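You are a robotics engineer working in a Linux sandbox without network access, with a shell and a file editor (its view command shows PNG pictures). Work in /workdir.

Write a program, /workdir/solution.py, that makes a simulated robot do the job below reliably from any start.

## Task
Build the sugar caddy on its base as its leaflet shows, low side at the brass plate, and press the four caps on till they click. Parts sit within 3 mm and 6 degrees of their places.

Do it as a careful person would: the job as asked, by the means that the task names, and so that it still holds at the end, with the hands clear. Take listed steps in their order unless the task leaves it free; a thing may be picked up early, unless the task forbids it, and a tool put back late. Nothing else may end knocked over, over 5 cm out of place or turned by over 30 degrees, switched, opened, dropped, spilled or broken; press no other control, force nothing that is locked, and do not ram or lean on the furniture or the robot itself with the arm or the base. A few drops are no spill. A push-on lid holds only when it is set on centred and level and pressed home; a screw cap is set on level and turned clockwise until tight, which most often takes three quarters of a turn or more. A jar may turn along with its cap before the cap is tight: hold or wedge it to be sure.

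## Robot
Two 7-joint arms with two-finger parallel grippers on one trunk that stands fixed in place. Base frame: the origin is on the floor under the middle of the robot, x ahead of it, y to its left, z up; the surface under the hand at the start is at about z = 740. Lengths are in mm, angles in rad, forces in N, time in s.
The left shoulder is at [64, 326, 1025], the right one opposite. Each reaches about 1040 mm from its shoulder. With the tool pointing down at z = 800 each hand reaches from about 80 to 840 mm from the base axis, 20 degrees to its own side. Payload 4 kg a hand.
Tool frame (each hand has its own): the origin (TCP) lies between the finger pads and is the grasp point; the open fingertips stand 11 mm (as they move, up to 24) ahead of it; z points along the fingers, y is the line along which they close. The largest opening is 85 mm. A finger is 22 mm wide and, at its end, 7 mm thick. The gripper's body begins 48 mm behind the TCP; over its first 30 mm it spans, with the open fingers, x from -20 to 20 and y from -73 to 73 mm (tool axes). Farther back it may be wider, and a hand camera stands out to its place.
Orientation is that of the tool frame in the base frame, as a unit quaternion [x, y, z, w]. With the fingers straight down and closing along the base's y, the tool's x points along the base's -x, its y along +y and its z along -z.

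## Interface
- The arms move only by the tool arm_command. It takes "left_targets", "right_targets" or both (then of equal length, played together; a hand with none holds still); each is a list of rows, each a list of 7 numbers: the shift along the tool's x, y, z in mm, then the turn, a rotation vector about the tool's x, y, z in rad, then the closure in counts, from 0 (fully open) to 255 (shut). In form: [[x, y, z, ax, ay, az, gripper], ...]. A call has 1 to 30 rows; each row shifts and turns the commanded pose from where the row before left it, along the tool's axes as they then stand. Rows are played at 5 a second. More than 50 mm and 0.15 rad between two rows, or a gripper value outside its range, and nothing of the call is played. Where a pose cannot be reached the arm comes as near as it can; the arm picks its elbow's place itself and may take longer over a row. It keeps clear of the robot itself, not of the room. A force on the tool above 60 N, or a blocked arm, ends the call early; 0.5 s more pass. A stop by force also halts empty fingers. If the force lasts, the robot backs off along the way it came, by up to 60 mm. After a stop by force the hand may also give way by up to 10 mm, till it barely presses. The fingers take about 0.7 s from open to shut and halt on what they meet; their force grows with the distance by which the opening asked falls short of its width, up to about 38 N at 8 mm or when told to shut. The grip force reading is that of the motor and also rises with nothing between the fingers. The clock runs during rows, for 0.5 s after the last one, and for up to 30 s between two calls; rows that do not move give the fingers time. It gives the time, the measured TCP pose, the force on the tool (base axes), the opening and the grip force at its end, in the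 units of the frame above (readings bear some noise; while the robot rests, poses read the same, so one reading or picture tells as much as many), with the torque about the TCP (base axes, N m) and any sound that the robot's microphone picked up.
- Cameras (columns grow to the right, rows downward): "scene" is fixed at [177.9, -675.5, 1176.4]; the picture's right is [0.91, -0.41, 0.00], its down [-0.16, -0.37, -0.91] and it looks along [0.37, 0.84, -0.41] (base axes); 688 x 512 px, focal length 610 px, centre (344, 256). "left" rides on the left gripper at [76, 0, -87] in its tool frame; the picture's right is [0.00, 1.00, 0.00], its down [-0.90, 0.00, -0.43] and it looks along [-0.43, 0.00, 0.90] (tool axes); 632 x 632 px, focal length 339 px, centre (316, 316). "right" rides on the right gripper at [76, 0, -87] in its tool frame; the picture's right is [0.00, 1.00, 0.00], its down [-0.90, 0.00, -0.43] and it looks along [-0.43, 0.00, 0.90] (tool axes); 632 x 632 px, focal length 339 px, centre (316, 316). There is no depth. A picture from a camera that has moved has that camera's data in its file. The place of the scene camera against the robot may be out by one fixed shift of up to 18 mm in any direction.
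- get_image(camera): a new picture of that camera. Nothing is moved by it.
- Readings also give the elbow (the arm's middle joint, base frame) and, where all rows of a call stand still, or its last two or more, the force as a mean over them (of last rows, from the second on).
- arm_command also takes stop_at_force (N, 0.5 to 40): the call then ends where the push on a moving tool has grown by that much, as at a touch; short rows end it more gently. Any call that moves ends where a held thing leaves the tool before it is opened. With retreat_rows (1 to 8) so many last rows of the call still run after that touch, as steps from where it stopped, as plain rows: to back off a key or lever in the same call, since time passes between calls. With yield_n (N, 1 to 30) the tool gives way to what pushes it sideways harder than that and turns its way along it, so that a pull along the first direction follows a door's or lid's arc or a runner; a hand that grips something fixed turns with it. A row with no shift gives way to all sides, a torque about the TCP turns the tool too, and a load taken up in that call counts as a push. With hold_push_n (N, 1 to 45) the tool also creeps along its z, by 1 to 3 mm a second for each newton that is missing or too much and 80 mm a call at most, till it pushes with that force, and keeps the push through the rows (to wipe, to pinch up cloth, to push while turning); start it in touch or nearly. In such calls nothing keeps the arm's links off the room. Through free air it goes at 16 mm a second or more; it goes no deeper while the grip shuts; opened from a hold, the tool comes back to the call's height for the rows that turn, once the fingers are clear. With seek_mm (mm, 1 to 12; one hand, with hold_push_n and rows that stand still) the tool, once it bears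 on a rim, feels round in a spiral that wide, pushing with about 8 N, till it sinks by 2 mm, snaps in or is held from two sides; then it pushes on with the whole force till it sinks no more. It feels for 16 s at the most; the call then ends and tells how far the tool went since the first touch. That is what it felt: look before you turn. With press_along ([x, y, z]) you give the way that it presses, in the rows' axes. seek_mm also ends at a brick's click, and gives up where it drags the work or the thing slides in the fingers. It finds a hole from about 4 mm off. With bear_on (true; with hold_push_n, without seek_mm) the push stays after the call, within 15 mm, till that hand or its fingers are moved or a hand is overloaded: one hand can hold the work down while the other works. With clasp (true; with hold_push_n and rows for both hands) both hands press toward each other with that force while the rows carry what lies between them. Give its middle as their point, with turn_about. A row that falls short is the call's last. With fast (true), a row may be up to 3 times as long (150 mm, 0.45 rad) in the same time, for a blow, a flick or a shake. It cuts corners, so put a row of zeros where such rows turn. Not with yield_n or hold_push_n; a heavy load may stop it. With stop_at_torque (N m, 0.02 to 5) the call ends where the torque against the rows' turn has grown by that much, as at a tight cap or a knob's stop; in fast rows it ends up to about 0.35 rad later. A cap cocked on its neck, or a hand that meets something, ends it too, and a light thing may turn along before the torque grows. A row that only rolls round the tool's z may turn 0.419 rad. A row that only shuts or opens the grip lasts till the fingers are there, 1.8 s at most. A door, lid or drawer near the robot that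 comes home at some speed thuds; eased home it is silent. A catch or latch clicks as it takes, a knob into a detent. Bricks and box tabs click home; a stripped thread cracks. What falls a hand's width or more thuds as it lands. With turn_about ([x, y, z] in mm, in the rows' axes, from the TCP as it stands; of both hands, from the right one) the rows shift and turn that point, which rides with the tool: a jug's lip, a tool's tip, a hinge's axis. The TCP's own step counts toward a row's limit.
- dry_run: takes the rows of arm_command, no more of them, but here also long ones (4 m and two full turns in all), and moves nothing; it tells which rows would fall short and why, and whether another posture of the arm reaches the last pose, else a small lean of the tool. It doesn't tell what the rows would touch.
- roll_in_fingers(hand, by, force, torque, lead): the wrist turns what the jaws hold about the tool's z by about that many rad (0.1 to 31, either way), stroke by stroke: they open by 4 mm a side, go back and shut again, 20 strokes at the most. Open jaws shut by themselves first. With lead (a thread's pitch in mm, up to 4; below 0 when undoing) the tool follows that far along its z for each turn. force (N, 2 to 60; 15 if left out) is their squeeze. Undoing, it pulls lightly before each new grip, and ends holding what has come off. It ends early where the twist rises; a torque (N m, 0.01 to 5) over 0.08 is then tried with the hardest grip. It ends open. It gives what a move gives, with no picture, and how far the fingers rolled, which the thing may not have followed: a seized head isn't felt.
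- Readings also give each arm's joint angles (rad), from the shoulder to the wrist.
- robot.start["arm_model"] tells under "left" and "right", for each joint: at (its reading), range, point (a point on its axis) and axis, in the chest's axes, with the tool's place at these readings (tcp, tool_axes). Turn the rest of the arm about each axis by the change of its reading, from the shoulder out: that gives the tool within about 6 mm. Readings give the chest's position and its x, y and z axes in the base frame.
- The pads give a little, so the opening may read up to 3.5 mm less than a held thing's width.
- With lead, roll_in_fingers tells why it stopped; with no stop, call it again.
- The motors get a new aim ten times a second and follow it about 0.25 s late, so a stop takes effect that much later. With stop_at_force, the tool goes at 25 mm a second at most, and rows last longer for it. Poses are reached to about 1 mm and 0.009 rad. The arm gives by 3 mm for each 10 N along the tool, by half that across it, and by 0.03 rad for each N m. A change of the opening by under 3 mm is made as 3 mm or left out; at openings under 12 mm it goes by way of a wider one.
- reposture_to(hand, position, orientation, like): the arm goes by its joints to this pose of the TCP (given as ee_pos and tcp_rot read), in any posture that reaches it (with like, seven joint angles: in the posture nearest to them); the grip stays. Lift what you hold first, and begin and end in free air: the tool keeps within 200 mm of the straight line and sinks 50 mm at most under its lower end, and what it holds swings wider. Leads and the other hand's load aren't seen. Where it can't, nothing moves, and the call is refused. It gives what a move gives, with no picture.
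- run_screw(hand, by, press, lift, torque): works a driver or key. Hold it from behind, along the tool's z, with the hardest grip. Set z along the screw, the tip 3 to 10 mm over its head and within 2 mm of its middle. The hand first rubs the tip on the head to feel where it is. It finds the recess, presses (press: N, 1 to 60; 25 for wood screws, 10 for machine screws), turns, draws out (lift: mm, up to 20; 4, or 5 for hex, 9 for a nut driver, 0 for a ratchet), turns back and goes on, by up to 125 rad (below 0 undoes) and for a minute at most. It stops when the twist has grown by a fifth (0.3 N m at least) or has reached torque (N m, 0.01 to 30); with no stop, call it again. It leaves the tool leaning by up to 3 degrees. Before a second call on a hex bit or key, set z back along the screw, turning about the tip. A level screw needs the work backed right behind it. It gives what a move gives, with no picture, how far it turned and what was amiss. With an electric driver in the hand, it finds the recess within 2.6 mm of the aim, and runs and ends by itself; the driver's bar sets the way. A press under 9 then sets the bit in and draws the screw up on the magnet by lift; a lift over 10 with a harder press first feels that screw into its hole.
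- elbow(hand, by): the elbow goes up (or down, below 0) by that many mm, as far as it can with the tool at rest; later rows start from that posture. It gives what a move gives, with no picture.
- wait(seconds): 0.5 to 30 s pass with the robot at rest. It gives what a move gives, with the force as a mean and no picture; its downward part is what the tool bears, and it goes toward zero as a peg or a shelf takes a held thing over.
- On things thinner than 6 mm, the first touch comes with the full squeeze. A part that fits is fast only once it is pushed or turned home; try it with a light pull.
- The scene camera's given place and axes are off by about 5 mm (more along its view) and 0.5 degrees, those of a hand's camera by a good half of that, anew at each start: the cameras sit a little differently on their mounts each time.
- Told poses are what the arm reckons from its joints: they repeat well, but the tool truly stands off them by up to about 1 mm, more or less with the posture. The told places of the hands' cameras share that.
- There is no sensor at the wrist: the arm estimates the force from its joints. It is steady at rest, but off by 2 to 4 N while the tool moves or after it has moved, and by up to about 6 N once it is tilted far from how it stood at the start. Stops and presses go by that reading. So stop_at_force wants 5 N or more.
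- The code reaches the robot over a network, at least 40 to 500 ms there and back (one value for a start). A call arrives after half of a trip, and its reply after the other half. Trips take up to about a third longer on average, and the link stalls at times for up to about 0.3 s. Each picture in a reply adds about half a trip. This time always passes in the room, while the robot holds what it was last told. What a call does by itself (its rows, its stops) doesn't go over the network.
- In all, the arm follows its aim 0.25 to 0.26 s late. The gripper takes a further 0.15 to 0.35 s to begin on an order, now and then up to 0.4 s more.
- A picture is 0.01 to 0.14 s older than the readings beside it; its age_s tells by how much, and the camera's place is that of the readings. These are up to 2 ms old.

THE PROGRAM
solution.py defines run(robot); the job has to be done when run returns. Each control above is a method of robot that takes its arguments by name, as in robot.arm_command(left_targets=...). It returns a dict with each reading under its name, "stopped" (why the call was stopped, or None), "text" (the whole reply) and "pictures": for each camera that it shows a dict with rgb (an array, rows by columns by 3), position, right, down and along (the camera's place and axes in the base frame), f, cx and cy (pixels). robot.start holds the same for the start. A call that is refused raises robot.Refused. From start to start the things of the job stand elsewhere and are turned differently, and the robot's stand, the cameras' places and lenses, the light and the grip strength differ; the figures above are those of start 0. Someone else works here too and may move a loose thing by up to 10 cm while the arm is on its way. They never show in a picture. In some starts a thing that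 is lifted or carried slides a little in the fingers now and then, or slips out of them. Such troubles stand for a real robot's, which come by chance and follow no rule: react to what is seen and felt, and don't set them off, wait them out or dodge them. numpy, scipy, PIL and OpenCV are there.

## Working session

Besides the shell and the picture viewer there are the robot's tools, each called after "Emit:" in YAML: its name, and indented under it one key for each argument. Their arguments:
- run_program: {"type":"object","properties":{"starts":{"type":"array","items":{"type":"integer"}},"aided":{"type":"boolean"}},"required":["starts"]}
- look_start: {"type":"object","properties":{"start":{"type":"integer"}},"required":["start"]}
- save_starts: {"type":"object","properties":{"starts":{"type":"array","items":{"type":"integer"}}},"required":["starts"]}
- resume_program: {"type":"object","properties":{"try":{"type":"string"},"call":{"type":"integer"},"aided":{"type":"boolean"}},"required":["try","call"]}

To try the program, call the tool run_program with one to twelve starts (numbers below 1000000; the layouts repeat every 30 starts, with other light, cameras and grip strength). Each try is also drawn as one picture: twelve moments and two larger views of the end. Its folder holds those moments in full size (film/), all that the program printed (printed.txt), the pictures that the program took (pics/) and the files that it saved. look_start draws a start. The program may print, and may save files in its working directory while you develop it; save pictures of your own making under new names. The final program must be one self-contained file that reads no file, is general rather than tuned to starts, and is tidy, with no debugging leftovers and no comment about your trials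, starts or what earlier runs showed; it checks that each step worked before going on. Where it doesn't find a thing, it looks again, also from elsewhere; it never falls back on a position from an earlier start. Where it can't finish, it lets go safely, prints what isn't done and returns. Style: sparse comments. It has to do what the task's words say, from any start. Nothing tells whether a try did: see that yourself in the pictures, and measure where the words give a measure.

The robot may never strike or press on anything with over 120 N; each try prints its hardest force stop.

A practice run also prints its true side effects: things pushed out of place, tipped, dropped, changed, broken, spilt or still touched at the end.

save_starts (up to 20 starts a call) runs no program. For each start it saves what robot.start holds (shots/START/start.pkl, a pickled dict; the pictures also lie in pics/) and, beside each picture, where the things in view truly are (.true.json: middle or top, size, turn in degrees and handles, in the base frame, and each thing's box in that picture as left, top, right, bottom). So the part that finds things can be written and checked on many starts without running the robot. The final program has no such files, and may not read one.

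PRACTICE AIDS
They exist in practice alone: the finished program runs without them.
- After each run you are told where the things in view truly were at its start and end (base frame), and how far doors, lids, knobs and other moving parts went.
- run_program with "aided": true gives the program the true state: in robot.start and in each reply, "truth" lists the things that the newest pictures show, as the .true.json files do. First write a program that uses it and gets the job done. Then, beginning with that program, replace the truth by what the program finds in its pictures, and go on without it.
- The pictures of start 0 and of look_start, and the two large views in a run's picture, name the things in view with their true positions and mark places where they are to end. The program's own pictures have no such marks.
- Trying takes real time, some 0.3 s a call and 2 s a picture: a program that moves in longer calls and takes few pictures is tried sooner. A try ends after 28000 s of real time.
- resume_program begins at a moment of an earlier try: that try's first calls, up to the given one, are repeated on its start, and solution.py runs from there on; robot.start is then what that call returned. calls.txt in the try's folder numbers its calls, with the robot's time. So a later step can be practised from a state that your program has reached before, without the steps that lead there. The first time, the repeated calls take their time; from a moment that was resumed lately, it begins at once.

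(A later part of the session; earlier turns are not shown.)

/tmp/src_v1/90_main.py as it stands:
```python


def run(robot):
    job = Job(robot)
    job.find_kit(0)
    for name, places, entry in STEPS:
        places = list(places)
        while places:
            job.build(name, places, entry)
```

```bash
cd /workdir; cat src/40_view.py src/50_hand.py
```

```text
# ---------------------------------------------------------------- pictures and edge fitting

class Body:
    def __init__(self, name, shape, T=None):
        self.name, self.shape, self.T = name, shape, T


class View:
    """One picture with its camera pose; `blocked` marks the pixels that the gripper covers."""

    def __init__(self, picture, T, blocked=None):
        self.T, self.f = T, picture["f"]
        self.centre = np.array([picture["cx"], picture["cy"]]) - 0.5
        self.rgb = picture["rgb"]
        self.smooth = cv2.GaussianBlur(self.rgb.astype(np.float32), (0, 0), 0.7)
        self.size = np.array(self.rgb.shape[1::-1])
        self.blocked = np.zeros(self.rgb.shape[:2], bool) if blocked is None else blocked
        self.masks = None

    def project(self, X):
        q = apply(inv(self.T), X)
        return q[..., :2] / np.maximum(q[..., 2:], 1e-3) * self.f + self.centre

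    def on_plane(self, uv, z):
        ray = np.concatenate([(uv - self.centre) / self.f, np.ones_like(uv[..., :1])], -1) @ self.T[:3, :3].T
        return self.T[:3, 3] + ray * (z - self.T[2, 3]) / ray[..., 2:]

    def shows(self, uv, margin=3):
        ok = ((uv > margin) & (uv < self.size - 1 - margin)).all(-1)
        i = np.where(ok[..., None], uv, 0).round().astype(int)
        return ok & ~self.blocked[i[..., 1], i[..., 0]]

    def read(self, uv, image=None):
        image = self.smooth if image is None else image
        flat = np.clip(uv, -10, 2000).reshape(-1, 2).astype(np.float32)
        n = len(flat)
        grid = np.concatenate([flat, np.zeros((-n % 512 + 512, 2), np.float32)]).reshape(-1, 512, 2)
        out = cv2.remap(image, grid, None, cv2.INTER_LINEAR, borderMode=cv2.BORDER_REPLICATE)
        return out.reshape(-1, *image.shape[2:])[:n].reshape(uv.shape[:-1] + image.shape[2:])

    def clear(self, X, scene):
        """Which points are in the picture and not hidden by a body of the scene."""
        ok = self.shows(self.project(X))
        for body in scene:
            back, i = inv(body.T), np.flatnonzero(ok)
            ok[i] = ~body.shape.hides(apply(back, self.T[:3, 3]), apply(back, X[i]))
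        return ok

    def edges(self, bodies, scene):
        """The visible edge samples of the bodies: points, pixels, image normals."""
        found = []
        for body in bodies:
            X, d, out = body.shape.outline(apply(inv(body.T), self.T[:3, 3]))
            R = body.T[:3, :3]
            found.append((apply(body.T, X), d @ R.T, out @ R.T))
        X, d, out = (np.vstack(v) for v in zip(*found))
        ok = self.clear(X + 0.45 * out, list(bodies) + [b for b in scene if b not in bodies])
        X, d = X[ok], d[ok]
        uv = self.project(X)
        along = self.project(X + 0.5 * d) - uv
        ok = norm(along) > 0.15 * self.f * 0.5 / norm(X - self.T[:3, 3])
        along = along[ok] / norm(along[ok])[:, None]
        return X[ok], uv[ok], along[:, ::-1] * (-1, 1)

    def profiles(self, uv, normal, reach):
        """Edge strength along each normal, every half pixel, and the brightness there."""
        s = np.arange(-2 * reach - 1, 2 * reach + 2) * 0.5
        along = normal[:, ::-1] * (1, -1)
        line = uv[:, None] + s[:, None] * normal[:, None]
        colour = sum(self.read(line + k * along[:, None]) for k in (-1.5, 0, 1.5)) / 3
        slope = norm(colour[:, 2:] - colour[:, :-2])
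        return slope * self.shows(line[:, 1:-1], 1), colour[:, 1:-1].mean(-1)

    def jacobian(self, X, normal, pivot):
        """Pixels along the normal for each unit of twist in the pivot's frame."""
        q = apply(inv(self.T), X)
        g = np.c_[normal, -(normal * q[:, :2]).sum(1) / q[:, 2]] * (self.f / q[:, 2:])
        g = g @ self.T[:3, :3].T @ pivot[:3, :3]
        return np.c_[g, np.cross(apply(inv(pivot), X), g)]


class Fit:
    def __init__(self, move, support, count, info):
        self.move, self.support, self.count, self.info = move, support, count, info


def edge_weight(slope, light):
    c = slope / (light + 25)
    return c * c / (c * c + 0.035 ** 2)


def move_bodies(bodies, M):
    for body in bodies:
        body.T = twist(untwist(M @ body.T))


def search_edges(views, bodies, scene, pivot, sigma):
    """The twist within about 2.5 sigma that lays the most edge samples on picture edges."""
    rows, reach = [], 24
    for view in views:
        X, uv, normal = view.edges(bodies, scene)
        pick = slice(None, None, 1 + len(X) * len(views) // 500)
        slope, light = view.profiles(uv[pick], normal[pick], reach)
        ridge = slope >= ndimage.maximum_filter1d(slope, 3, axis=1)
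        rows.append((view.jacobian(X[pick], normal[pick], pivot), edge_weight(slope, light) * ridge))
    J, score = (np.vstack(v) for v in zip(*rows))
    if len(J) < 8:
        return np.zeros(6)
    rng, index = np.random.default_rng(0), np.arange(len(J))
    best, spread = np.zeros((1, 6)), np.array(sigma, float)
    widest = np.sqrt(((J * spread) ** 2).sum(1).mean())
    for level in range(6):
        blur = max(0.8, 0.3 * widest * 0.55 ** level)
        k = np.arange(-int(6 * blur), int(6 * blur) + 1) * 0.5
        soft = ndimage.grey_dilation(np.log(score + 1e-3), structure=-0.5 * (k[None] / blur) ** 2, mode="nearest")
        soft = np.exp(soft)
        trial = np.repeat(best, 2400 // len(best), 0)
        trial = np.vstack([best, trial + rng.normal(size=trial.shape) * spread])
        at = (2 * (trial @ J.T + reach)).round().clip(0, 4 * reach).astype(int)
        value = soft[index, at].mean(1) - 0.004 * ((trial / sigma) ** 2).sum(1)
        best = trial[np.argsort(-value)[:40 if level < 3 else 8]]
        spread = spread * 0.45
    return best[0]


def fit_edges(views, bodies, scene, pivot, sigma, search=True):
    """Moves the bodies as one onto the pictures' edges; sigma is the prior in the pivot's axes."""
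    sigma = np.array(sigma, float)
    total = search_edges(views, bodies, scene, pivot, sigma) if search else np.zeros(6)
    move_bodies(bodies, pivot @ twist(total) @ inv(pivot))
    support, count, info = 0.0, 0, np.zeros((6, 6))
    for widths in ((2.0, 1.5, 1.2), (1.2, 1.0, 0.8), (0.8, 0.7, 0.7)):
        rows = []
        for view in views:
            X, uv, normal = view.edges(bodies, scene)
            slope, light = view.profiles(uv, normal, 5)
            a, b, c = slope[:, :-2], slope[:, 1:-1], slope[:, 2:]
            at = np.arange(-9, 10) * 0.5 + 0.25 * (c - a) / np.maximum(2 * b - a - c, 1e-6)
            weight = edge_weight(b, light[:, 1:-1]) * ((b > a) & (b >= c) & (a > 0) & (c > 0))
            rows.append((view.jacobian(X, normal, pivot @ twist(total)), at.clip(-9, 9), weight,
                         uncrowded(uv, normal)))
        J, at, weight, alone = (np.concatenate(v) for v in zip(*rows))
        if len(J) < 8:
            break
        step, index = np.zeros(6), np.arange(len(J))
        for width in widths * 2:
            miss = at - (J @ step)[:, None]
            vote = weight / (1 + (miss / width) ** 2) ** 2
            k = vote.argmax(1)
            w = vote[index, k] * alone
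            info = J.T @ (J * w[:, None])
            step = np.linalg.solve(info + np.diag(sigma ** -2), J.T @ (w * at[index, k]) - total / sigma ** 2)
        near = (weight * (abs(miss) < 1.3)).max(1)
        support, count = float((near * alone).sum() / alone.sum()), len(J)
        before, total = twist(total), untwist(twist(total) @ twist(step))
        move_bodies(bodies, pivot @ twist(total) @ inv(before) @ inv(pivot))
    return Fit(total, support, count, info)


def uncrowded(uv, normal):
    """A low weight for samples with another edge of the model running close beside them."""
    weight = np.ones(len(uv))
    if len(uv) > 1:
        i, j = cKDTree(uv).query_pairs(4.5, output_type="ndarray").T
        gap = abs(((uv[i] - uv[j]) * normal[i]).sum(1))
        close = (gap > 0.4) & (gap < 3.2) & (abs((normal[i] * normal[j]).sum(1)) > 0.8)
        weight[i[close]] = weight[j[close]] = 0.1
    return weight


# ---------------------------------------------------------------- the hands

DOWN = pose(rot=(0, PI, 0))
MOUNT = pose((76.2, 0, -86.7), (0, -np.arcsin(0.43), 0)) @ shift(yaw=PI / 2)
WRIST, UPPER_ARM, FOREARM = 309.0, 421.0, 314.0


class Setback(Exception):
    """A step that did not work out."""


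def tool_pose(p, heading, tilt=0.0):
    """Fingers down, the camera looking along the heading; tilt raises the camera's side."""
    return shift(*p, heading) @ pose(rot=(0, tilt, 0)) @ DOWN


def heading_of(T):
    return np.arctan2(-T[0, 1], T[1, 1])


def tilt_of(T):
    return -np.arcsin((shift(yaw=-heading_of(T)) @ T)[0, 2])


def camera_over(p, heading, tilt):
    """The tool pose that puts the camera at p."""
    T = tool_pose((0, 0, 0), heading, tilt)
    return shift(*(np.array(p) - apply(T, MOUNT[:3, 3]))) @ T


def tip_reach(opening):
    """How far the fingertips stand ahead of the TCP."""
    return np.interp(opening, (0, 18, 30, 42, 55, 70, 85), (24, 23.8, 23.0, 21.7, 19.5, 16, 11))


def gripper_blocks(opening):
    """Convex blocks, as corner points in the tool frame, that cover the fingers and the palm."""
    y, z = opening / 2, tip_reach(opening)
    knuckle = np.interp(opening, (0, 18, 50, 85), (-64, -70, -81, -93))
    outer = np.interp(opening, (0, 18, 50, 85), (63, 67, 73, 73))
    sides = [(11, [(y, z), (y + 7, z), (y + 13, z - 7), (y + 14, z - 40), (y, z - 40)]),
             (14, [(y + 14, z - 40), (y + 33, z - 45), (outer, knuckle), (outer - 20, knuckle - 8), (y, z - 50)]),
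             (19.5, [(y + 1, z - 38), (y + 13, z - 38), (26, -85), (2, -85)])]
    blocks = [np.array([(x, s * a, b) for x in (-half, half) for a, b in ring])
              for half, ring in sides for s in (-1, 1)]
    return blocks + [np.array(list(itertools.product((-20, 20), (-24, 24), (-48, -90))), float)]


def between(A, B, turn=None, step=45.0, swing=0.14):
    """Poses from A (left out) to B, turning about the vertical by `turn` or else the short way."""
    if turn is None:
        turn = wrap(heading_of(B) - heading_of(A))
    rest = untwist(inv(shift(yaw=turn) @ A) @ B)[3:]
    travel = B[:3, 3] - A[:3, 3]
    n = int(max(1, np.ceil(norm(travel) / step), np.ceil((abs(turn) + norm(rest)) / swing)))
    out = []
    for k in np.arange(1, n + 1) / n:
        T = shift(yaw=turn * k) @ A @ pose(rot=rest * k)
        T[:3, 3] = A[:3, 3] + travel * k
        out.append(T)
    return out


def at_height(T, z):
    return shift(z=z - T[2, 3]) @ T


class Hand:
    def __init__(self, robot, side):
        self.robot, self.side = robot, side
        self.sign = 1 if side == "left" else -1
        chest = np.array(robot.start["chest position"])
        self.shoulder = chest + robot.start["arm_model"][side]["point"][1]
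        self.lens = np.eye(4)
        self.closure = 0
        self.load, self.hold = None, np.eye(4)
        self.bias = np.zeros(3)
        self.clicked = False
        self.read(robot.start)

    def read(self, reply):
        turn = Rotation.from_quat(reply[self.side + "_tcp_rot"]).as_rotvec()
        self.T = pose(reply[self.side + "_ee_pos"] + self.bias, turn)
        self.opening = reply[self.side + "_opening"]
        self.force = np.array(reply[self.side + "_force"])
        self.joints = reply[self.side + "_joint angles"]
        self.elbow = np.array(reply[self.side + "_elbow"])
        self.clicked |= any(word in str(reply.get("heard")) for word in ("snap", "click"))
        if self.load:
            self.load.T = self.T @ self.hold
        return reply

    def rows(self, path, start):
        steps = [untwist(inv(A) @ B) for A, B in zip([start] + path[:-1], path)]
        return [[*map(float, step), self.closure] for step in steps]

    def play(self, path, **options):
        """Plays a list of tool poses, taken as steps from the present reading."""
        rows = self.rows(path, self.T)
        for i in range(0, len(rows), 30):
            reply = self.read(self.robot.arm_command(**{self.side + "_targets": rows[i:i + 30]}, **options))
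            if reply["stopped"]:
                break
        return reply

    def line(self, T, step=45.0, **options):
        return self.play(between(self.T, T, step=step), **options)

    def trim(self, point, move):
        """A small shift and turn about a point, in base axes.

        The arm skips steps under 1 mm or 0.009 rad, so it swings out and back along the axes concerned."""
        T = pose(point + move[:3], move[3:]) @ shift(*-point) @ self.T
        step = np.sign(move) * (2.4, 2.4, 0, 0, 0, 0.02)
        self.play([pose(T[:3, 3] - k * step[:3], -k * step[3:]) @ shift(*-T[:3, 3]) @ T for k in (2, 1, 0)])

    def grip(self, opening):
        """Drives the fingers to an opening; 0 shuts them with the full force."""
        self.closure = int(round(np.clip(255 - 3 * opening, 0, 255)))
        return self.play([self.T] * 2)

    def feels(self, name):
        return -4 < self.opening - width_of(name) < 1.5

    def posture(self, T):
        """With the elbow up: the wrist's distance, its bend and roll, and the forearm's bearing."""
        to_wrist = apply(T, (0, 0, -WRIST)) - self.shoulder
        d = norm(to_wrist)
        ahead = to_wrist / d
        up = np.array([0, 0, 1]) - ahead[2] * ahead
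        a = np.arccos(np.clip((d * d + UPPER_ARM ** 2 - FOREARM ** 2) / (2 * d * UPPER_ARM), -1, 1))
        forearm = to_wrist - UPPER_ARM * (np.cos(a) * ahead + np.sin(a) * up / norm(up))
        f = forearm @ T[:3, :3] / norm(forearm)
        return d, np.arccos(f[2]), -self.sign * np.arctan2(f[1], f[0]), np.arctan2(to_wrist[1], to_wrist[0])

    def strain(self, T):
        """0 for an easy pose, about 1 for a doubtful one, 10 and more out of reach."""
        d, bend, roll, _ = self.posture(T)
        return (max(0, (d - 660) / 50) ** 2 + 10 * (d > 728) + max(0, (330 - d) / 50) ** 2
                + max(0, (bend - 1.75) / 0.2) ** 2 + max(0, (abs(roll) - 2.4) / 0.6) ** 2)

    def turns_to(self, T, start, roll, bearing):
        """The turns about the vertical that lead to T, the one that suits the wrist first."""
        _, _, new_roll, new_bearing = self.posture(T)
        wanted = -self.sign * (new_roll - roll) + wrap(new_bearing - bearing)
        short = wrap(heading_of(T) - heading_of(start))
        return sorted((short, short - np.copysign(2 * PI, short)), key=lambda turn: abs(turn - wanted))

    def turns(self, T):
        forearm = apply(self.T, (0, 0, -WRIST)) - self.elbow
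        return self.turns_to(T, self.T, self.joints[6], np.arctan2(forearm[1], forearm[0]))

    def reaches(self, path):
        """Asks the robot whether it could follow the path from where it is."""
        path = path[::-1][::len(path) // 30 + 1][::-1]
        try:
            return "every row is in reach" in self.robot.dry_run(
                **{self.side + "_targets": self.rows(path, self.T)})["text"]
        except self.robot.Refused:
            return False

    def look(self):
        picture = self.robot.get_image(camera=self.side)["pictures"][self.side]
        view = self.view(picture)
        self.bias += view.tool[:3, 3] - self.T[:3, 3]
        self.T = view.tool
        if self.load:
            self.load.T = self.T @ self.hold
        return view

    def view(self, picture):
        axes = np.array([picture["right"], picture["down"], picture["along"]]).T
        told = pose(picture["position"], Rotation.from_matrix(axes).as_rotvec())
        view = View(picture, told @ self.lens)
        view.told, view.tool, view.hand = told, told @ inv(MOUNT), self
        mask = np.zeros(view.blocked.shape, np.uint8)
        for block in gripper_blocks(self.opening):
            block = block.copy()
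            block[:, 2] = np.maximum(block[:, 2], -85)
            uv = view.project(apply(view.tool, block))
            cv2.fillConvexPoly(mask, cv2.convexHull(uv.round().astype(np.int32)), 1)
        view.blocked = cv2.dilate(mask, np.ones((7, 7), np.uint8)) > 0
        return view
```

```bash
cd /workdir; cat src/60_find.py src/70_plan.py
```

```text
# ---------------------------------------------------------------- finding things

CELL = 3.0
GRID = np.stack(np.meshgrid(np.arange(140, 820, CELL), np.arange(-780, 720, CELL), indexing="ij"), -1)


def hues(rgb):
    """Yellowness and redness."""
    r, g, b = np.moveaxis(np.log(rgb + 8), -1, 0)
    return g - b, r - g


def colours(view):
    """Masks of the kit's materials, told apart by their hue against the table's grey."""
    if view.masks is None:
        yellow, red = hues(cv2.GaussianBlur(view.smooth, (0, 0), 0.7))
        uv = view.project(np.c_[GRID[45:165:3, ::3].reshape(-1, 2), np.full(40 * 167, TABLE)])
        y, r = (view.read(uv[view.shows(uv)], image) for image in (yellow, red))
        if len(y) > 50:
            grey = y + r < np.percentile(y + r, 20) + 0.06
            yellow, red = yellow - np.median(y[grey]), red - np.median(r[grey])
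        brass = (yellow > 0.22) & (red < 0.37 * yellow)
        reddish = (red > 0.07) & (red > 0.8 * yellow)
        pale = (yellow > 0.14) & ~brass & ~reddish
        masks = {"brass": brass, "pale": pale, "red": reddish, "wood": pale | reddish,
                 "dark": reddish & (red > 0.95 * yellow)}
        view.masks = {name: mask.astype(np.float32) for name, mask in masks.items()}
    return view.masks


def uncovered(view, bodies):
    """The pixels that neither the gripper nor one of the bodies covers."""
    mask = view.blocked.astype(np.uint8)
    for body in bodies:
        X = apply(body.T, body.shape.corners)
        if apply(inv(view.T), X)[:, 2].min() > 10:
            cv2.fillConvexPoly(mask, cv2.convexHull(view.project(X).round().astype(np.int32)), 1)
    mask[[0, -1]] = mask[:, [0, -1]] = 1
    return 1 - cv2.dilate(mask, np.ones((3, 3), np.uint8)).astype(np.float32)


def evidence(views, colour, heights, known=()):
    """For each cell of the table, from -1 to 1: do the views show this colour at these heights over it?"""
    votes, count = np.zeros(GRID.shape[:2], np.float32), 0.3 * len(heights)
    for view in views:
        free = uncovered(view, known)
        both = np.dstack([(2 * colours(view)[colour] - 1) * free, free])
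        for z in heights:
            seen = view.read(view.project(np.dstack([GRID, np.full(GRID.shape[:2], z)])), both)
            votes, count = votes + seen[..., 0], count + seen[..., 1]
    return (votes / count).astype(np.float32)


def peaks(score, number, apart):
    """The best cells that lie some way apart."""
    score, found = score.copy(), []
    for _ in range(number):
        i = np.unravel_index(score.argmax(), score.shape)
        found.append((i, float(score[i])))
        score[norm(GRID - GRID[i]) < apart] = -9
    return found


def match(layers, yaws, z, number=3):
    """The best poses of a pattern; each layer is a map with the probe points and their weights."""
    best, best_yaw = np.full(GRID.shape[:2], -9.0), np.zeros(GRID.shape[:2])
    n, m = best.shape
    layers = [(np.pad(image, 80), points, weights) for image, points, weights in layers]
    for yaw in yaws:
        score = np.zeros((n, m), np.float32)
        for image, points, weights in layers:
            cells = (points @ shift(yaw=yaw)[:2, :2].T / CELL).round().astype(int) + 80
            for (i, j), weight in zip(cells, weights):
                score += float(weight) * image[i:i + n, j:j + m]
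        best_yaw[score > best] = yaw
        best = np.maximum(best, score)
    return [shift(*GRID[i], z, best_yaw[i]) for i, _ in peaks(best, number, 10)]


def rim_points(x, y):
    corners = box(-x, x, -y, y)
    return np.vstack([np.linspace(p, q, 15) for p, q in zip(corners, np.roll(corners, -1, axis=0))])


def best_fit(views, bodies, scene, poses, sigma):
    """Tries the bodies, led by the first, at each pose and leaves them where the edges fit best."""
    tried = []
    for T in poses:
        move_bodies(bodies, T @ inv(bodies[0].T))
        fit = fit_edges(views, bodies, scene, T, sigma)
        tried.append((fit.support * (fit.count > 30), bodies[0].T))
    support, T = max(tried, key=lambda t: t[0])
    move_bodies(bodies, T @ inv(bodies[0].T))
    return support


def nearest(views, p, number=3):
    """The views that show a point from closest by."""
    views = [view for view in views if view.shows(view.project(p), 15)]
    return sorted(views, key=lambda view: norm(view.T[:3, 3] - p))[:number]


def find_base(views, bodies, scene, yaws):
    """Locates the base, which leads the bodies, with all that stands on it."""
    image = evidence(views, "wood", [TABLE + BASE_THICK], scene)
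    points = np.vstack([rim_points(135, 95), rim_points(100, 60), rim_points(147, 107)])
    poses = match([(image, points, np.repeat((1, 0.3, -1), 60))], yaws, TABLE + BASE_THICK)
    return best_fit(nearest(views, poses[0][:3, 3]), bodies, scene, poses, (4, 4, 1.5, 0.002, 0.002, 0.025))


def find_rack(views, names, scene):
    """A rack, followed by its boards, and how well they fit."""
    boards = [Body(name, SHAPES[name], shift(y=RACK_PITCH * k)) for k, name in enumerate(names)]
    layers = []
    for body in boards:
        half, y = body.shape.high[0], body.T[1, 3]
        for share in (-0.8, 0, 0.8):
            x = share * half + np.linspace(-12, 12, 7)
            x = np.r_[x, np.sign(share) * (half + np.array([7, 12]))] if share else x
            image = evidence(views, "red" if "divider" in body.name else "pale",
                             [RACK_FLOOR + top_of(body.name, share * half) - 2], scene)
            layers.append((image, np.c_[x, np.full(len(x), y)], np.where(abs(x) < half, 1, -1)))
    poses = match(layers, np.radians(np.arange(-180, 180, 3)), RACK_FLOOR)
    views = nearest(views, apply(poses[0], (0, 1.5 * RACK_PITCH, 40)))
    bodies = [Body("rack", SHAPES["rack"], np.eye(4))] + boards
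    return bodies, best_fit(views, bodies, scene, poses, (4, 4, 1.5, 0.002, 0.002, 0.025))


def fit_grooves(views, post, scene):
    turned = [post.T @ shift(yaw=k * PI / 2) for k in range(4)]
    return best_fit(views, [post], scene, turned, (0.8, 0.8, 0.8, 0.002, 0.002, 0.03))


def fit_post(views, p, scene, names=("short post", "tall post")):
    """The post that stands near p: its kind, and which way its grooves face."""
    tried = []
    for name in names:
        post = Body(name, SHAPES[name], np.eye(4))
        best_fit(views, [post], scene, [shift(*p, TABLE, yaw) for yaw in np.arange(4) * 5 * PI / 8],
                 (2.5, 2.5, 0.8, 0.002, 0.002, 0.12))
        tried.append((fit_grooves(views, post, scene), post))
    return max(tried, key=lambda t: t[0])


def find_posts(views, scene, wanted):
    """Standing posts that are not in the scene yet, the surest first."""
    image = cv2.blur(evidence(views, "dark", TABLE + np.array([12, 30, 48]), scene), (9, 9))
    spots = [GRID[i] for i, score in peaks(image, wanted + 2, 32) if score > 0.1]
    stand_ins = [Body("short post", SHAPES["short post"], shift(*p, TABLE)) for p in spots[:wanted]]
    found = []
    for k, p in enumerate(spots):
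        near = nearest(views, np.r_[p, TABLE + 64])
        if near:
            found.append(fit_post(near, p, scene + stand_ins[:k] + stand_ins[k + 1:]))
    return sorted(found, key=lambda t: -t[0])


def find_caps(views, scene, wanted):
    image = cv2.blur(evidence(views, "brass", [TABLE + 8], scene), (9, 9))
    found = []
    for i, score in peaks(image, wanted + 2, 28):
        cap, near = Body("cap", SHAPES["cap"], np.eye(4)), nearest(views, np.r_[GRID[i], TABLE + 8])
        if score > 0.2 and near:
            found.append((best_fit(near, [cap], scene, [shift(*GRID[i], TABLE)], (2.5, 2.5, 0.8) + (1e-3,) * 3), cap))
    return sorted(found, key=lambda t: -t[0])


def plate_contrast(view, T, scene):
    """How much yellower the middle of the base's face at -y is than its flanks; None if it is hidden."""
    X = np.array([(x, -101, z) for x in np.arange(-110, 111, 2.0) for z in (-6, -9, -12)])
    x = abs(X[:, 0])
    X = apply(T, X)
    yellow, red = hues(view.read(view.project(X)))
    ok = view.clear(X, scene)
    middle, flanks = ((yellow - 1.5 * red)[ok & where] for where in (x < 42, x > 52))
    return np.median(middle) - np.median(flanks) if min(len(middle), len(flanks)) > 40 else None

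# ---------------------------------------------------------------- choosing a hand and a grasp

CLEAR_Z = TABLE + 145


def open_width(name):
    return width_of(name) + (9 if width_of(name) == THICK else 12)


def hand_points(opening):
    """Points all over the gripper, its camera and the wrist, in the tool frame."""
    blocks = gripper_blocks(opening) + [np.array(list(itertools.product(*sides)), float) for sides in (
        ((20, 110), (-35, 35), (-78, -130)), ((-60, 0), (-30, 30), (-85, -130)))]
    lines = [np.linspace(p, q, 2 + int(norm(q - p) / 9)) for block in blocks
             for p, q in itertools.combinations(block, 2)]
    rings = [np.c_[circle(48), np.full(12, z)] for z in range(-90, -340, -30)]
    return np.unique(np.vstack(lines + rings).round(), axis=0)


def clearance(X, bodies):
    """The least distance from the points to the bodies, taken as boxes that stand on the table."""
    least = 99.0
    for body in bodies:
        q = apply(inv(body.T), X)
        out = np.c_[np.maximum(body.shape.low - q, q - body.shape.high)[:, :2], q[:, 2] - body.shape.high[2]]
        if body.name == "cap":
            out[:, 0], out[:, 1] = norm(q[:, :2]) - body.shape.high[0], -99
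        least = min(least, (norm(np.maximum(out, 0)) + np.minimum(out.max(1), 0)).min())
    return least


def room_behind(X, rack_x):
    """How far the points stay in front of the leaflet and its stand, which lean away behind the racks."""
    h = X[:, 2] - TABLE
    return (rack_x + np.minimum(115 + 0.55 * h, 195) + 5 * np.maximum(h - 280, 0) - X[:, 0]).min()


def grasps(name):
    """Tool poses in a part's frame, each with a cost."""
    if name == "cap":
        options = [(h, tilt, 25.0 + 11 * abs(tilt), 10 * abs(tilt)) for h in range(0, 360, 30)
                   for tilt in (0, 0.12, -0.12)]
    elif "post" in name:
        options = [(h, tilt, top_of(name) - 2, 3 * abs(tilt) + 2 * (tilt < 0)) for h in range(0, 360, 90)
                   for tilt in (0, 0.22, 0.44, -0.22, -0.44)]
    else:
        options = [(h, tilt, top_of(name) + (7 if name == "long divider" else 3), cost) for h in (0, 180)
                   for tilt, cost in ((0.4, 0), (0.22, 0.7), (0, 2), (-0.22, 4), (-0.4, 5))]
    return [(tool_pose((0, 0, z), np.radians(h), tilt), cost) for h, tilt, z, cost in options]


def twins(name):
    """The turns about the vertical that leave a part as it is."""
    if name == "cap":
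        return [shift(yaw=k * PI / 6) for k in range(12)]
    return [shift(yaw=a) for a in (0, PI)[:2 if name in ("front board", "back board", "long divider") else 1]]


class Plan:
    def __init__(self, cost, hand, part, grasp, place):
        self.cost, self.hand, self.part, self.grasp, self.place = cost, hand, part, grasp, place
        self.origin = part.T

    def resembles(self, other):
        return (self.hand is other.hand and self.part.name == other.part.name
                and abs(self.place @ self.grasp - other.place @ other.grasp).max() < 0.3
                and norm(self.origin[:3, 3] - other.origin[:3, 3]) < 10)


def plans(hands, parts, places, base, scene, rack_x):
    """All ways to bring one of the parts to one of the places on the base, the easiest first."""
    name = parts[0].name
    points, known = hand_points(open_width(name)), {}

    def cost_at(T, part):
        key = (id(part), T.round(2).tobytes())
        if key not in known:
            X = apply(T, points)
            near = [b for b in scene if b is not part and norm(b.T[:2, 3] - T[:2, 3]) < 300]
            gap = min(clearance(X, near), room_behind(X, rack_x) + 20)
            crowding = max(0, (7 - gap) / 4) ** 2 + 20 * (gap < 0.5)
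            known[key] = [crowding + max(hand.strain(shift(z=z) @ T) for z in (0, 70, 140)) for hand in hands]
        return known[key]

    found = []
    for part, (grasp, cost) in itertools.product(parts, grasps(name)):
        take = cost_at(part.T @ grasp, part)
        for place in (p @ twin for p in places for twin in twins(name)):
            put = cost_at(base @ place @ grasp, None)
            found += [Plan(cost + a + b, hand, part, grasp, place) for hand, a, b in zip(hands, take, put)]
    return sorted(found, key=lambda plan: plan.cost)


def free_spots(scene, rack_x, number=3):
    """Roomy places on the table, among the things that stand on it and near the robot's middle."""
    feet = np.vstack([apply(body.T, body.shape.corners)[:, :2] for body in scene])
    hull = cv2.convexHull(feet.astype(np.float32))
    score = np.full(GRID.shape[:2], -9.0)
    for i in itertools.product(range(0, len(GRID), 6), range(0, GRID.shape[1], 6)):
        x, y = GRID[i]
        if x < rack_x + 20 and abs(y) < 400 and cv2.pointPolygonTest(hull, (x, y), True) > -10:
            room = clearance(np.array([(x, y, TABLE)]), scene)
            score[i] = min(room, 65) - 0.05 * np.hypot(x - 420, y) if room > 35 else -9
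    return [GRID[i] for i, value in peaks(score, number, 70) if value > 0]
```

```bash
cd /workdir; cat src/80_job.py src/90_main.py
```

```text
# ---------------------------------------------------------------- the job

SURVEY = ((420, 480), (480, 240), (400, 0))
ROUGH = (3.5, 3.5, 1.2, 0.002, 0.002, 0.012)
CLOSE = (0.8, 0.8, 0.6, 0.001, 0.001, 0.002)


def levelled(T, z):
    return shift(T[0, 3], T[1, 3], z, yaw_of(T))


class Job:
    def __init__(self, robot):
        self.robot = robot
        self.hands = [Hand(robot, "left"), Hand(robot, "right")]
        self.base = Body("base", SHAPES["base"], np.eye(4))
        self.built, self.loose, self.racks, self.parked = [], [], [], []
        self.rack_x = 400.0
        self.plan, self.failed = None, []

    @property
    def caddy(self):
        return [self.base] + self.built

    @property
    def scene(self):
        return self.caddy + self.racks + self.loose + [hand.load for hand in self.hands if hand.load]

    @property
    def posts(self):
        return [body for body in self.built if "post" in body.name]

    @property
    def nearest_hands(self):
        return sorted(self.hands, key=lambda hand: hand in self.parked)

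    # ------------------------------------------------------------ moving

    def routes(self, hand, T):
        """Ways to T that go up, across over everything on the table, and down."""
        X = hand_points(hand.opening)[::4]
        if hand.load:
            X = np.vstack([X, apply(hand.hold, hand.load.shape.corners)])
        z = CLEAR_Z - min((X @ P[2, :3]).min() for P in (hand.T, T))
        A, B = at_height(hand.T, max(z, hand.T[2, 3])), at_height(T, max(z, T[2, 3]))
        least = min(0, *(room_behind(apply(P, X), self.rack_x) for P in (hand.T, A, B, T))) - 3
        for turn in hand.turns(T):
            for x in (None, 420, 350):
                across = between(A, B, turn)
                if x:
                    C, D = (shift(x=min(0, x - P[0, 3])) @ P for P in (A, B))
                    across = between(A, C) + between(C, D, turn) + between(D, B)
                if all(room_behind(apply(P, X), self.rack_x) > least for P in across):
                    yield between(hand.T, A) + across + between(B, T)

    def travel(self, hand, T):
        """Takes the hand to T, with the other one out of the way; False if it cannot get there."""
        for other in self.hands:
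            if other is not hand:
                self.park(other)
        return self.drive(hand, T)

    def drive(self, hand, T):
        for path in self.routes(hand, T):
            if hand.reaches(path):
                self.parked = [other for other in self.parked if other is not hand]
                self.check(hand, hand.play(path))
                return norm(hand.T[:3, 3] - T[:3, 3]) < 8
        return False

    def check(self, hand, reply):
        if hand.load and not hand.feels(hand.load.name):
            raise Setback(f"the {hand.load.name} slipped out of the fingers")
        if reply["stopped"]:
            raise Setback(f"the {hand.side} hand was {reply['stopped']}")

    def park(self, hand):
        T = tool_pose((330, 540 * hand.sign, 1060), PI + 0.6 * hand.sign)
        if hand not in self.parked:
            if hand.joints[1] < -0.3 or not self.drive(hand, T):
                hand.line(at_height(hand.T, max(hand.T[2, 3], 1060)))
                hand.read(self.robot.reposture_to(
                    hand=hand.side, position=T[:3, 3].tolist(), like=[-0.6 * hand.sign, 0.2, 0, 1.6, 0, 1.3, 0],
                    orientation=Rotation.from_matrix(T[:3, :3]).as_quat().tolist()))
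            self.parked.append(hand)

    def look_from(self, hand, poses):
        """A picture from the first of the poses that the hand can reach, or None."""
        for T in poses:
            if room_behind(apply(T, hand_points(hand.opening)), self.rack_x) > -10 and self.travel(hand, T):
                return hand.look()
        return None

    # ------------------------------------------------------------ finding the kit

    def survey(self, attempt):
        """Pictures of the whole table; later attempts take them from other places."""
        views = []
        for hand in self.nearest_hands:
            if not hand.load:
                hand.grip(85)
            for x, y in SURVEY:
                p = (x + 50 * np.sin(2.1 * attempt), (y + 60 * np.sin(4.4 * attempt)) * hand.sign, 1150)
                views.append(self.look_from(hand, [camera_over(p, -hand.sign * PI / 2, t) for t in (0, 0.2)]))
        return [view for view in views if view]

    def calibrate(self, hand, views):
        """Works out how the hand's camera sits on its mount, from pictures of the base taken all round."""
        x, y = self.base.T[:2, 3]
        views = [view for view in views if view.hand is hand]
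        for heading, z in ((-hand.sign * PI / 2, 1010), (PI, 1060), (hand.sign * PI / 2, 1030)):
            p = np.array([x - 50 * np.cos(heading), y - 50 * np.sin(heading), z])
            views.append(self.look_from(hand, [camera_over(p - (back, 0, 0), heading, 0.15) for back in (0, 60, 120)]))
        sightings = []
        for view in filter(None, views):
            base = Body("base", SHAPES["base"], self.base.T)
            fit_edges([view], [base], [], base.T, (5, 5, 4, 0.008, 0.008, 0.015))
            fit = fit_edges([view], [base], [], base.T, (5, 5, 5, 0.02, 0.02, 0.02), search=False)
            note("sight", fit.count, fit.support)  # DEV
            if fit.count > 200 and fit.support > 0.6:
                spread = np.linalg.inv(fit.info / 2 + 1e-4 * np.eye(6)) + np.diag([0.4] * 3 + [0.001] * 3) ** 2
                sightings.append((view.told, inv(view.T) @ base.T, np.linalg.inv(np.linalg.cholesky(spread))))

        def misfit(v):
            T = levelled(self.base.T, TABLE + BASE_THICK) @ shift(*v[6:])
            return np.concatenate([W @ untwist(inv(T) @ told @ twist(v[:6]) @ seen) for told, seen, W in sightings]
                                  + [v / (3, 3, 3, 0.006, 0.006, 0.006, 50, 50, 0.5, 1)])

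        best = least_squares(misfit, np.zeros(10), loss="soft_l1", x_scale=[1, 1, 1] + [0.003] * 3 + [1, 1, 1, 0.003])
        note("lens", hand.side, len(sightings), best.x, best.cost)  # DEV
        if len(sightings) < 4 or best.cost > 6 * len(sightings):
            raise Setback(f"the {hand.side} camera's pictures of the base do not agree")
        hand.lens = twist(best.x[:6])
        self.base.T = levelled(self.base.T, TABLE + BASE_THICK) @ shift(*best.x[6:8], 0, best.x[9])

    def find_kit(self, attempt):
        views = self.survey(attempt)
        self.loose, self.racks = [], []
        if find_base(views, self.caddy, [], np.radians(np.arange(-180, 0, 3))) < 0.4:
            raise Setback("the base was not found")
        self.rack_x = max(self.rack_x, self.base.T[0, 3] - 20)
        for hand in self.nearest_hands:
            self.calibrate(hand, views)
        for view in views:
            view.T = view.told @ view.hand.lens
        for names in RACKS:
            bodies, support = find_rack(views, names, self.scene)
            note("rack", support, bodies[0].T[:3, 3])  # DEV
            if support < 0.55:
                raise Setback("a rack was not found")
            self.racks.append(bodies[0])
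            self.loose += bodies[1:]
        self.rack_x = max(rack.T[0, 3] for rack in self.racks)
        missing = self.find_small_parts(views)
        if missing:
            raise Setback("not found: " + ", ".join(missing))
        self.find_plate()

    def find_again(self, attempt):
        """Looks for everything that is loose, after something has moved."""
        views = self.survey(attempt)
        self.loose = [body for body in self.loose if width_of(body.name) == THICK]
        before, others = self.base.T, self.racks + self.loose
        support = best_fit(nearest(views, before[:3, 3]), self.caddy, others, [before], ROUGH)
        note("base again", support)  # DEV
        if support < 0.7:
            support = find_base(views, self.caddy, others, yaw_of(before) + np.radians(np.arange(-75, 76, 3)))
            note("base moved", support, untwist(inv(before) @ self.base.T))  # DEV
        if support < 0.55:
            move_bodies(self.caddy, before @ inv(self.base.T))
            raise Setback("the base was not found")
        missing = self.find_small_parts(views)
        if missing:
            raise Setback("not found: " + ", ".join(missing))

    def find_small_parts(self, views):
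        """Finds the posts and caps that stand on the table; returns the names of those it misses."""
        missing = []
        for find, names in ((find_posts, ["short post", "tall post"] * 2), (find_caps, ["cap"] * 4)):
            for body in self.scene:
                if body.name in names:
                    names.remove(body.name)
            for support, body in find(views, self.scene, len(names)) if names else ():
                note("found", body.name, support, body.T[:3, 3], np.degrees(yaw_of(body.T)))  # DEV
                if body.name in names and support > 0.6 and clearance(body.T[None, :3, 3], self.scene) > 8:
                    names.remove(body.name)
                    body.T = levelled(body.T, TABLE)
                    self.loose.append(body)
            missing += names
        return missing

    def find_plate(self):
        """Looks at the long face nearer the robot, and turns the base's frame so that the plate is at its -y."""
        if self.base.T[0, 1] < 0:
            self.base.T = self.base.T @ shift(yaw=PI)
        for hand, along in itertools.product(self.nearest_hands, (0, 70, -70)):
            view = self.look_from(hand, [camera_over(apply(self.base.T, (along, -out, 265)), heading, 0.15)
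                                         for out in (215, 185) for heading in (-hand.sign * PI / 2, hand.sign * PI / 2)])
            if view:
                self.see_caddy(view, ROUGH)
                contrast = plate_contrast(view, self.base.T, self.loose)
                note("plate", contrast)  # DEV
                if contrast is not None and not 0.03 < contrast < 0.08:
                    self.base.T = self.base.T @ shift(yaw=PI * (contrast < 0.05))
                    return
        raise Setback("the brass plate was not seen")

    # ------------------------------------------------------------ close looks

    def see_caddy(self, view, sigma):
        if sigma is ROUGH:
            move_bodies(self.caddy, levelled(self.base.T, TABLE + BASE_THICK) @ inv(self.base.T))
        before = self.base.T
        fit = fit_edges([view], self.caddy, self.scene, before, sigma)
        note("caddy", fit.support, fit.count, fit.move)  # DEV
        if fit.support < 0.6:
            move_bodies(self.caddy, before @ inv(self.base.T))
            raise Setback("the base is not where it was")

    def overview(self, hand):
        """Locates the caddy, and each post in its socket, from above."""
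        heading, tilt, (x, y) = heading_of(hand.T), tilt_of(hand.T), self.base.T[:2, 3]
        lead = 40 - 230 * np.tan(0.44 - tilt) if tilt > 0.1 else -20
        T = camera_over((x + lead * np.cos(heading), y + lead * np.sin(heading), TABLE + 325), heading, tilt)
        view = self.look_from(hand, [shift(*(share * (hand.T - T)[:2, 3])) @ T for share in (0, 0.3, 0.6, 1)])
        if view is None:
            raise Setback("the caddy cannot be looked at")
        self.see_caddy(view, ROUGH)
        for post in self.posts:
            before = post.T
            fit = fit_edges([view], [post], self.scene, before, (0.4, 0.4, 0.01, 1e-4, 1e-4, 0.01), search=False)
            if fit.count < 60 or fit.support < 0.55:
                post.T = before
        return view

    def see_load(self, hand, view, sigma):
        """Measures how the part sits in the fingers."""
        fit = fit_edges([view], [hand.load], self.scene, view.tool, sigma)
        hand.hold = inv(view.tool) @ hand.load.T
        note("load", fit.support, fit.count, fit.move, untwist(hand.hold @ self.plan.grasp))  # DEV
        return fit

    # ------------------------------------------------------------ handling

    def pick(self, plan):
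        hand, part = plan.hand, plan.part
        hand.grip(open_width(part.name))
        depth = top_of(part.name) - apply(plan.grasp, (0, 0, 24))[2]
        if not self.travel(hand, shift(z=depth + 55) @ part.T @ plan.grasp):
            raise Setback(f"the {part.name} is out of reach")
        for rise in (depth + 20, depth + 12):
            view, before = hand.look(), part.T
            turn = 0.001 if part.name == "cap" else 0.04 if "post" in part.name else 0.006
            fit = fit_edges([view], [part], self.scene, before, (2, 2, 0.6, 0.002, 0.002, turn))
            note("see", fit.support, fit.count, fit.move)  # DEV
            if fit.support < 0.5:
                raise Setback(f"the {part.name} is not where it was")
            if "post" in part.name:
                fit_grooves([view], part, self.scene)
                if abs(wrap(yaw_of(part.T) - yaw_of(before))) > 0.5:
                    raise Setback(f"the {part.name} faces another way")
            part.T = levelled(part.T, before[2, 3])
            self.check(hand, hand.line(shift(z=rise) @ part.T @ plan.grasp, step=12 if rise > depth + 15 else 4))
        T = part.T @ plan.grasp
        self.check(hand, hand.line(T, step=5, stop_at_force=9))
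        hand.grip(0)
        note("gripped", part.name, hand.opening, hand.force, untwist(inv(T) @ hand.T))  # DEV
        if not hand.feels(part.name):
            raise Setback(f"the {part.name} is not between the fingers")
        self.loose.remove(part)
        plan.origin = part.T
        hand.load, hand.hold = part, inv(plan.grasp) @ shift(z=T[2, 3] - hand.T[2, 3])
        self.check(hand, hand.line(shift(z=30) @ hand.T, step=8))

    def aim(self, plan):
        """The part's place on the base; boards and caps go where their posts really stand."""
        T = self.base.T @ plan.place
        if "board" in plan.part.name:
            grooves = np.vstack([apply(inv(T) @ post.T, [(11.5, 0, 60), (0, 11.5, 60)]) for post in self.posts])
            a, b = sorted(grooves[np.argsort(abs(grooves[:, 1]))[:2]], key=lambda p: p[0])
            return T @ shift(*(a + b)[:2] / 2, 0, np.arctan2(*(b - a)[1::-1]))
        if plan.part.name == "cap":
            post = min(self.posts, key=lambda body: norm(body.T[:2, 3] - T[:2, 3]))
            return shift(*(apply(post.T, (0, 0, top_of(post.name))) - T[:3, 3])) @ T
        return T

    def align(self, plan, height):
        """Brings the part straight above its place, as the hand's camera sees the two."""
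        hand, part = plan.hand, plan.part
        self.check(hand, hand.line(shift(z=height) @ self.aim(plan) @ inv(hand.hold), step=6))
        play = 0.35 if "divider" in part.name else 0.25
        slack = np.array([play, play, 1.2, 0.006, 0.006, play / part.shape.high[0]])
        for turn in range(7):
            view = hand.look()
            self.see_caddy(view, CLOSE)
            self.see_load(hand, view, (0.5, 0.3, 0.3, 0.002, 0.003, 0.002))
            goal = shift(z=height) @ self.aim(plan)
            move = np.r_[goal[:3, 3] - part.T[:3, 3], untwist(goal @ inv(part.T))[3:]]
            note("align", move)  # DEV
            move *= abs(move) > slack * (1 + 0.2 * turn)
            if not move.any():
                break
            hand.trim(part.T[:3, 3], move)

    def insert(self, plan, entry):
        hand, part = plan.hand, plan.part
        if not self.travel(hand, shift(z=entry + 25) @ self.aim(plan) @ inv(hand.hold)):
            raise Setback(f"the place of the {part.name} is out of reach")
        view = hand.look()
        self.see_caddy(view, ROUGH)
        self.see_load(hand, view, (1.5, 0.3, 1.0, 0.002, 0.004, 0.002))
        for _ in range(3):
            self.align(plan, entry + 4)
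            seat = self.aim(plan)[2, 3]
            reply = hand.line(shift(z=seat - 1.5 - part.T[2, 3]) @ hand.T, step=2.5, stop_at_force=7)
            left = part.T[2, 3] - seat
            note("down", left, hand.force, reply["stopped"])  # DEV
            self.check(hand, {"stopped": None})
            if left < (3.5 if part.name == "cap" else 1.8):
                return
            hand.look()  # DEV
            hand.line(shift(z=entry + 6 - left) @ hand.T, step=4)
        raise Setback(f"the {part.name} does not go in")

    def release(self, hand):
        part, hand.load = hand.load, None
        hand.grip(open_width(part.name))
        hand.line(shift(z=45) @ hand.T, step=10)

    def set_down(self, hand, T):
        """Stands the held part on the table or in its rack."""
        part = hand.load
        if not self.travel(hand, shift(z=25) @ T @ inv(hand.hold)):
            raise Setback(f"the {part.name} cannot be put down")
        hand.line(shift(z=-3) @ T @ inv(hand.hold), step=2.5, stop_at_force=7)
        if part.T[2, 3] > T[2, 3] + 6:
            raise Setback(f"the {part.name} cannot be put down")
        self.release(hand)
        part.T = T
        self.loose.append(part)

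    def press(self, hand, cap):
        """Presses on the cap with shut fingers, harder and harder, till it clicks."""
        heading, tilt = heading_of(hand.T), tilt_of(hand.T)
        top = apply(cap.T, (0, 0, cap.shape.high[2]))
        for tilt in (0, tilt):
            T = tool_pose(top, heading, tilt) @ shift(x=np.clip(70 * tilt, -8, 8), z=-tip_reach(0))
            if hand.strain(T) < 0.5:
                break
        hand.grip(0)
        self.check(hand, hand.line(shift(z=8) @ T, step=8))
        hand.line(shift(z=-4) @ T, step=2.5, stop_at_force=6)
        while not hand.clicked and hand.force[2] < 52 and hand.T[2, 3] > T[2, 3] - 6:
            if hand.line(shift(z=-3) @ hand.T)["stopped"]:
                break
        note("pressed", hand.clicked, hand.force, hand.T[:3, 3] - T[:3, 3])  # DEV
        hand.line(shift(z=30 + hand.force[2]) @ hand.T, step=10)
        hand.grip(open_width("cap"))
        if not hand.clicked:
            print("A cap did not click.")

    # ------------------------------------------------------------ the steps

    def plans(self, parts, places, base):
        """The ways to bring a part to a place, with those that have failed before put last."""
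        ways = plans(self.hands, parts, places, base, self.scene, self.rack_x)
        for plan, other in itertools.product(ways, self.failed):
            plan.cost += 4 * plan.resembles(other)
        return sorted(ways, key=lambda plan: plan.cost)

    def choose(self, name, places):
        """The easiest way to the hardest place, so that it gets the first choice of parts."""
        parts = [body for body in self.loose if body.name == name]
        if not parts:
            raise Setback(f"no {name} is left")
        ways = self.plans(parts, places, self.base.T)
        return max((next(plan for plan in ways if norm(plan.place[:3, 3] - place[:3, 3]) < 1) for place in places),
                   key=lambda plan: plan.cost)

    def relay(self, plan):
        """Moves a post or cap to a free spot if it is easier to fit from there; tells whether it did."""
        part, others = plan.part, [body for body in self.scene if body is not plan.part]
        legs = []
        for spot in free_spots(others, self.rack_x):
            for T in (shift(*spot, TABLE, k * PI / 4) for k in range(1 if part.name == "cap" else 8)):
                onward = plans(self.hands, [Body(part.name, part.shape, T)], [plan.place], self.base.T, others,
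                               self.rack_x)[0]
                first = self.plans([part], [T], np.eye(4))[0]
                legs.append((first.cost + onward.cost, first))
        cost, first = min(legs, key=lambda leg: leg[0], default=(np.inf, None))
        note("relay", plan.cost, cost)  # DEV
        if cost + 3 > plan.cost:
            return False
        self.plan = first
        self.pick(first)
        self.set_down(first.hand, first.place)
        return True

    def build(self, name, places, entry):
        """Fits one part and strikes its place from the list."""
        if not any(hand.load for hand in self.hands):
            self.plan = self.choose(name, places)
            if self.plan.cost > 6 and width_of(name) > THICK and self.relay(self.plan):
                self.plan = self.choose(name, places)
            note("=====", name, self.plan.hand.side, self.plan.cost, self.plan.part.T[:3, 3], self.plan.place[:3, 3], tilt_of(self.plan.grasp))  # DEV
            self.pick(self.plan)
        plan, hand, part = self.plan, self.plan.hand, self.plan.part
        hand.clicked = False
        if not self.travel(hand, at_height(self.aim(plan), CLEAR_Z + 10) @ inv(hand.hold)):
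            raise Setback(f"the place of the {name} is out of reach")
        self.see_load(hand, self.overview(hand), (1.5, 0.5, 1.5, 0.003, 0.01, 0.005))
        self.insert(plan, entry)
        self.release(hand)
        part.T, part.place = self.aim(plan), plan.place
        self.built.append(part)
        places[:] = [place for place in places if norm(place[:3, 3] - plan.place[:3, 3]) > 1]
        self.plan = None
        if name == "cap":
            self.press(hand, part)
        view = self.overview(hand)
        probe = Body(part.name, part.shape, part.T)  # DEV
        fit = fit_edges([view], [probe], [b for b in self.scene if b is not part], part.T, (1, 1, 1, 0.01, 0.01, 0.01))  # DEV
        note("placed", fit.support, fit.count, fit.move)  # DEV

    def back_off(self):
        """After a setback: lifts the hands clear, and puts back a part whose plan has failed twice."""
        plan = self.plan
        for hand in self.hands:
            if hand.load and not hand.feels(hand.load.name):
                part, hand.load = hand.load, None
                part.T = plan.origin
                self.loose.append(part)
            if not hand.load and hand not in self.parked:
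                hand.grip(open_width(plan.part.name) if plan else hand.opening + 3)
            if hand.T[2, 3] < CLEAR_Z + 100:
                hand.line(at_height(hand.T, CLEAR_Z + 100), step=10)
        if plan:
            self.failed.append(plan)
            if plan.hand.load and self.failed.count(plan) > 1:
                self.set_down(plan.hand, plan.origin)

    def persist(self, step, tries):
        """Calls step(attempt) till it goes through without a setback."""
        for attempt in range(tries):
            try:
                if attempt:
                    self.back_off()
                return step(attempt)
            except (Setback, self.robot.Refused) as setback:
                print("Setback:", setback)
                note("SETBACK", setback)  # DEV
        raise Setback("too many setbacks")

    def work(self, name, places, entry):
        count = len(places)

        def step(attempt):
            if attempt:
                self.find_again(attempt)
            if len(places) == count:
                self.build(name, places, entry)

        self.persist(step, 4)


def run(robot):
    job = Job(robot)
    steps = [(name, list(places), entry) for name, places, entry in STEPS]
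    try:
        job.persist(job.find_kit, 4)
        for name, places, entry in steps:
            while places:
                job.work(name, places, entry)
    except Setback:
        print("Not done:", ", ".join(f"{len(places)} x {name}" for name, places, _ in steps if places))
    for hand in job.hands:
        job.park(hand)
```

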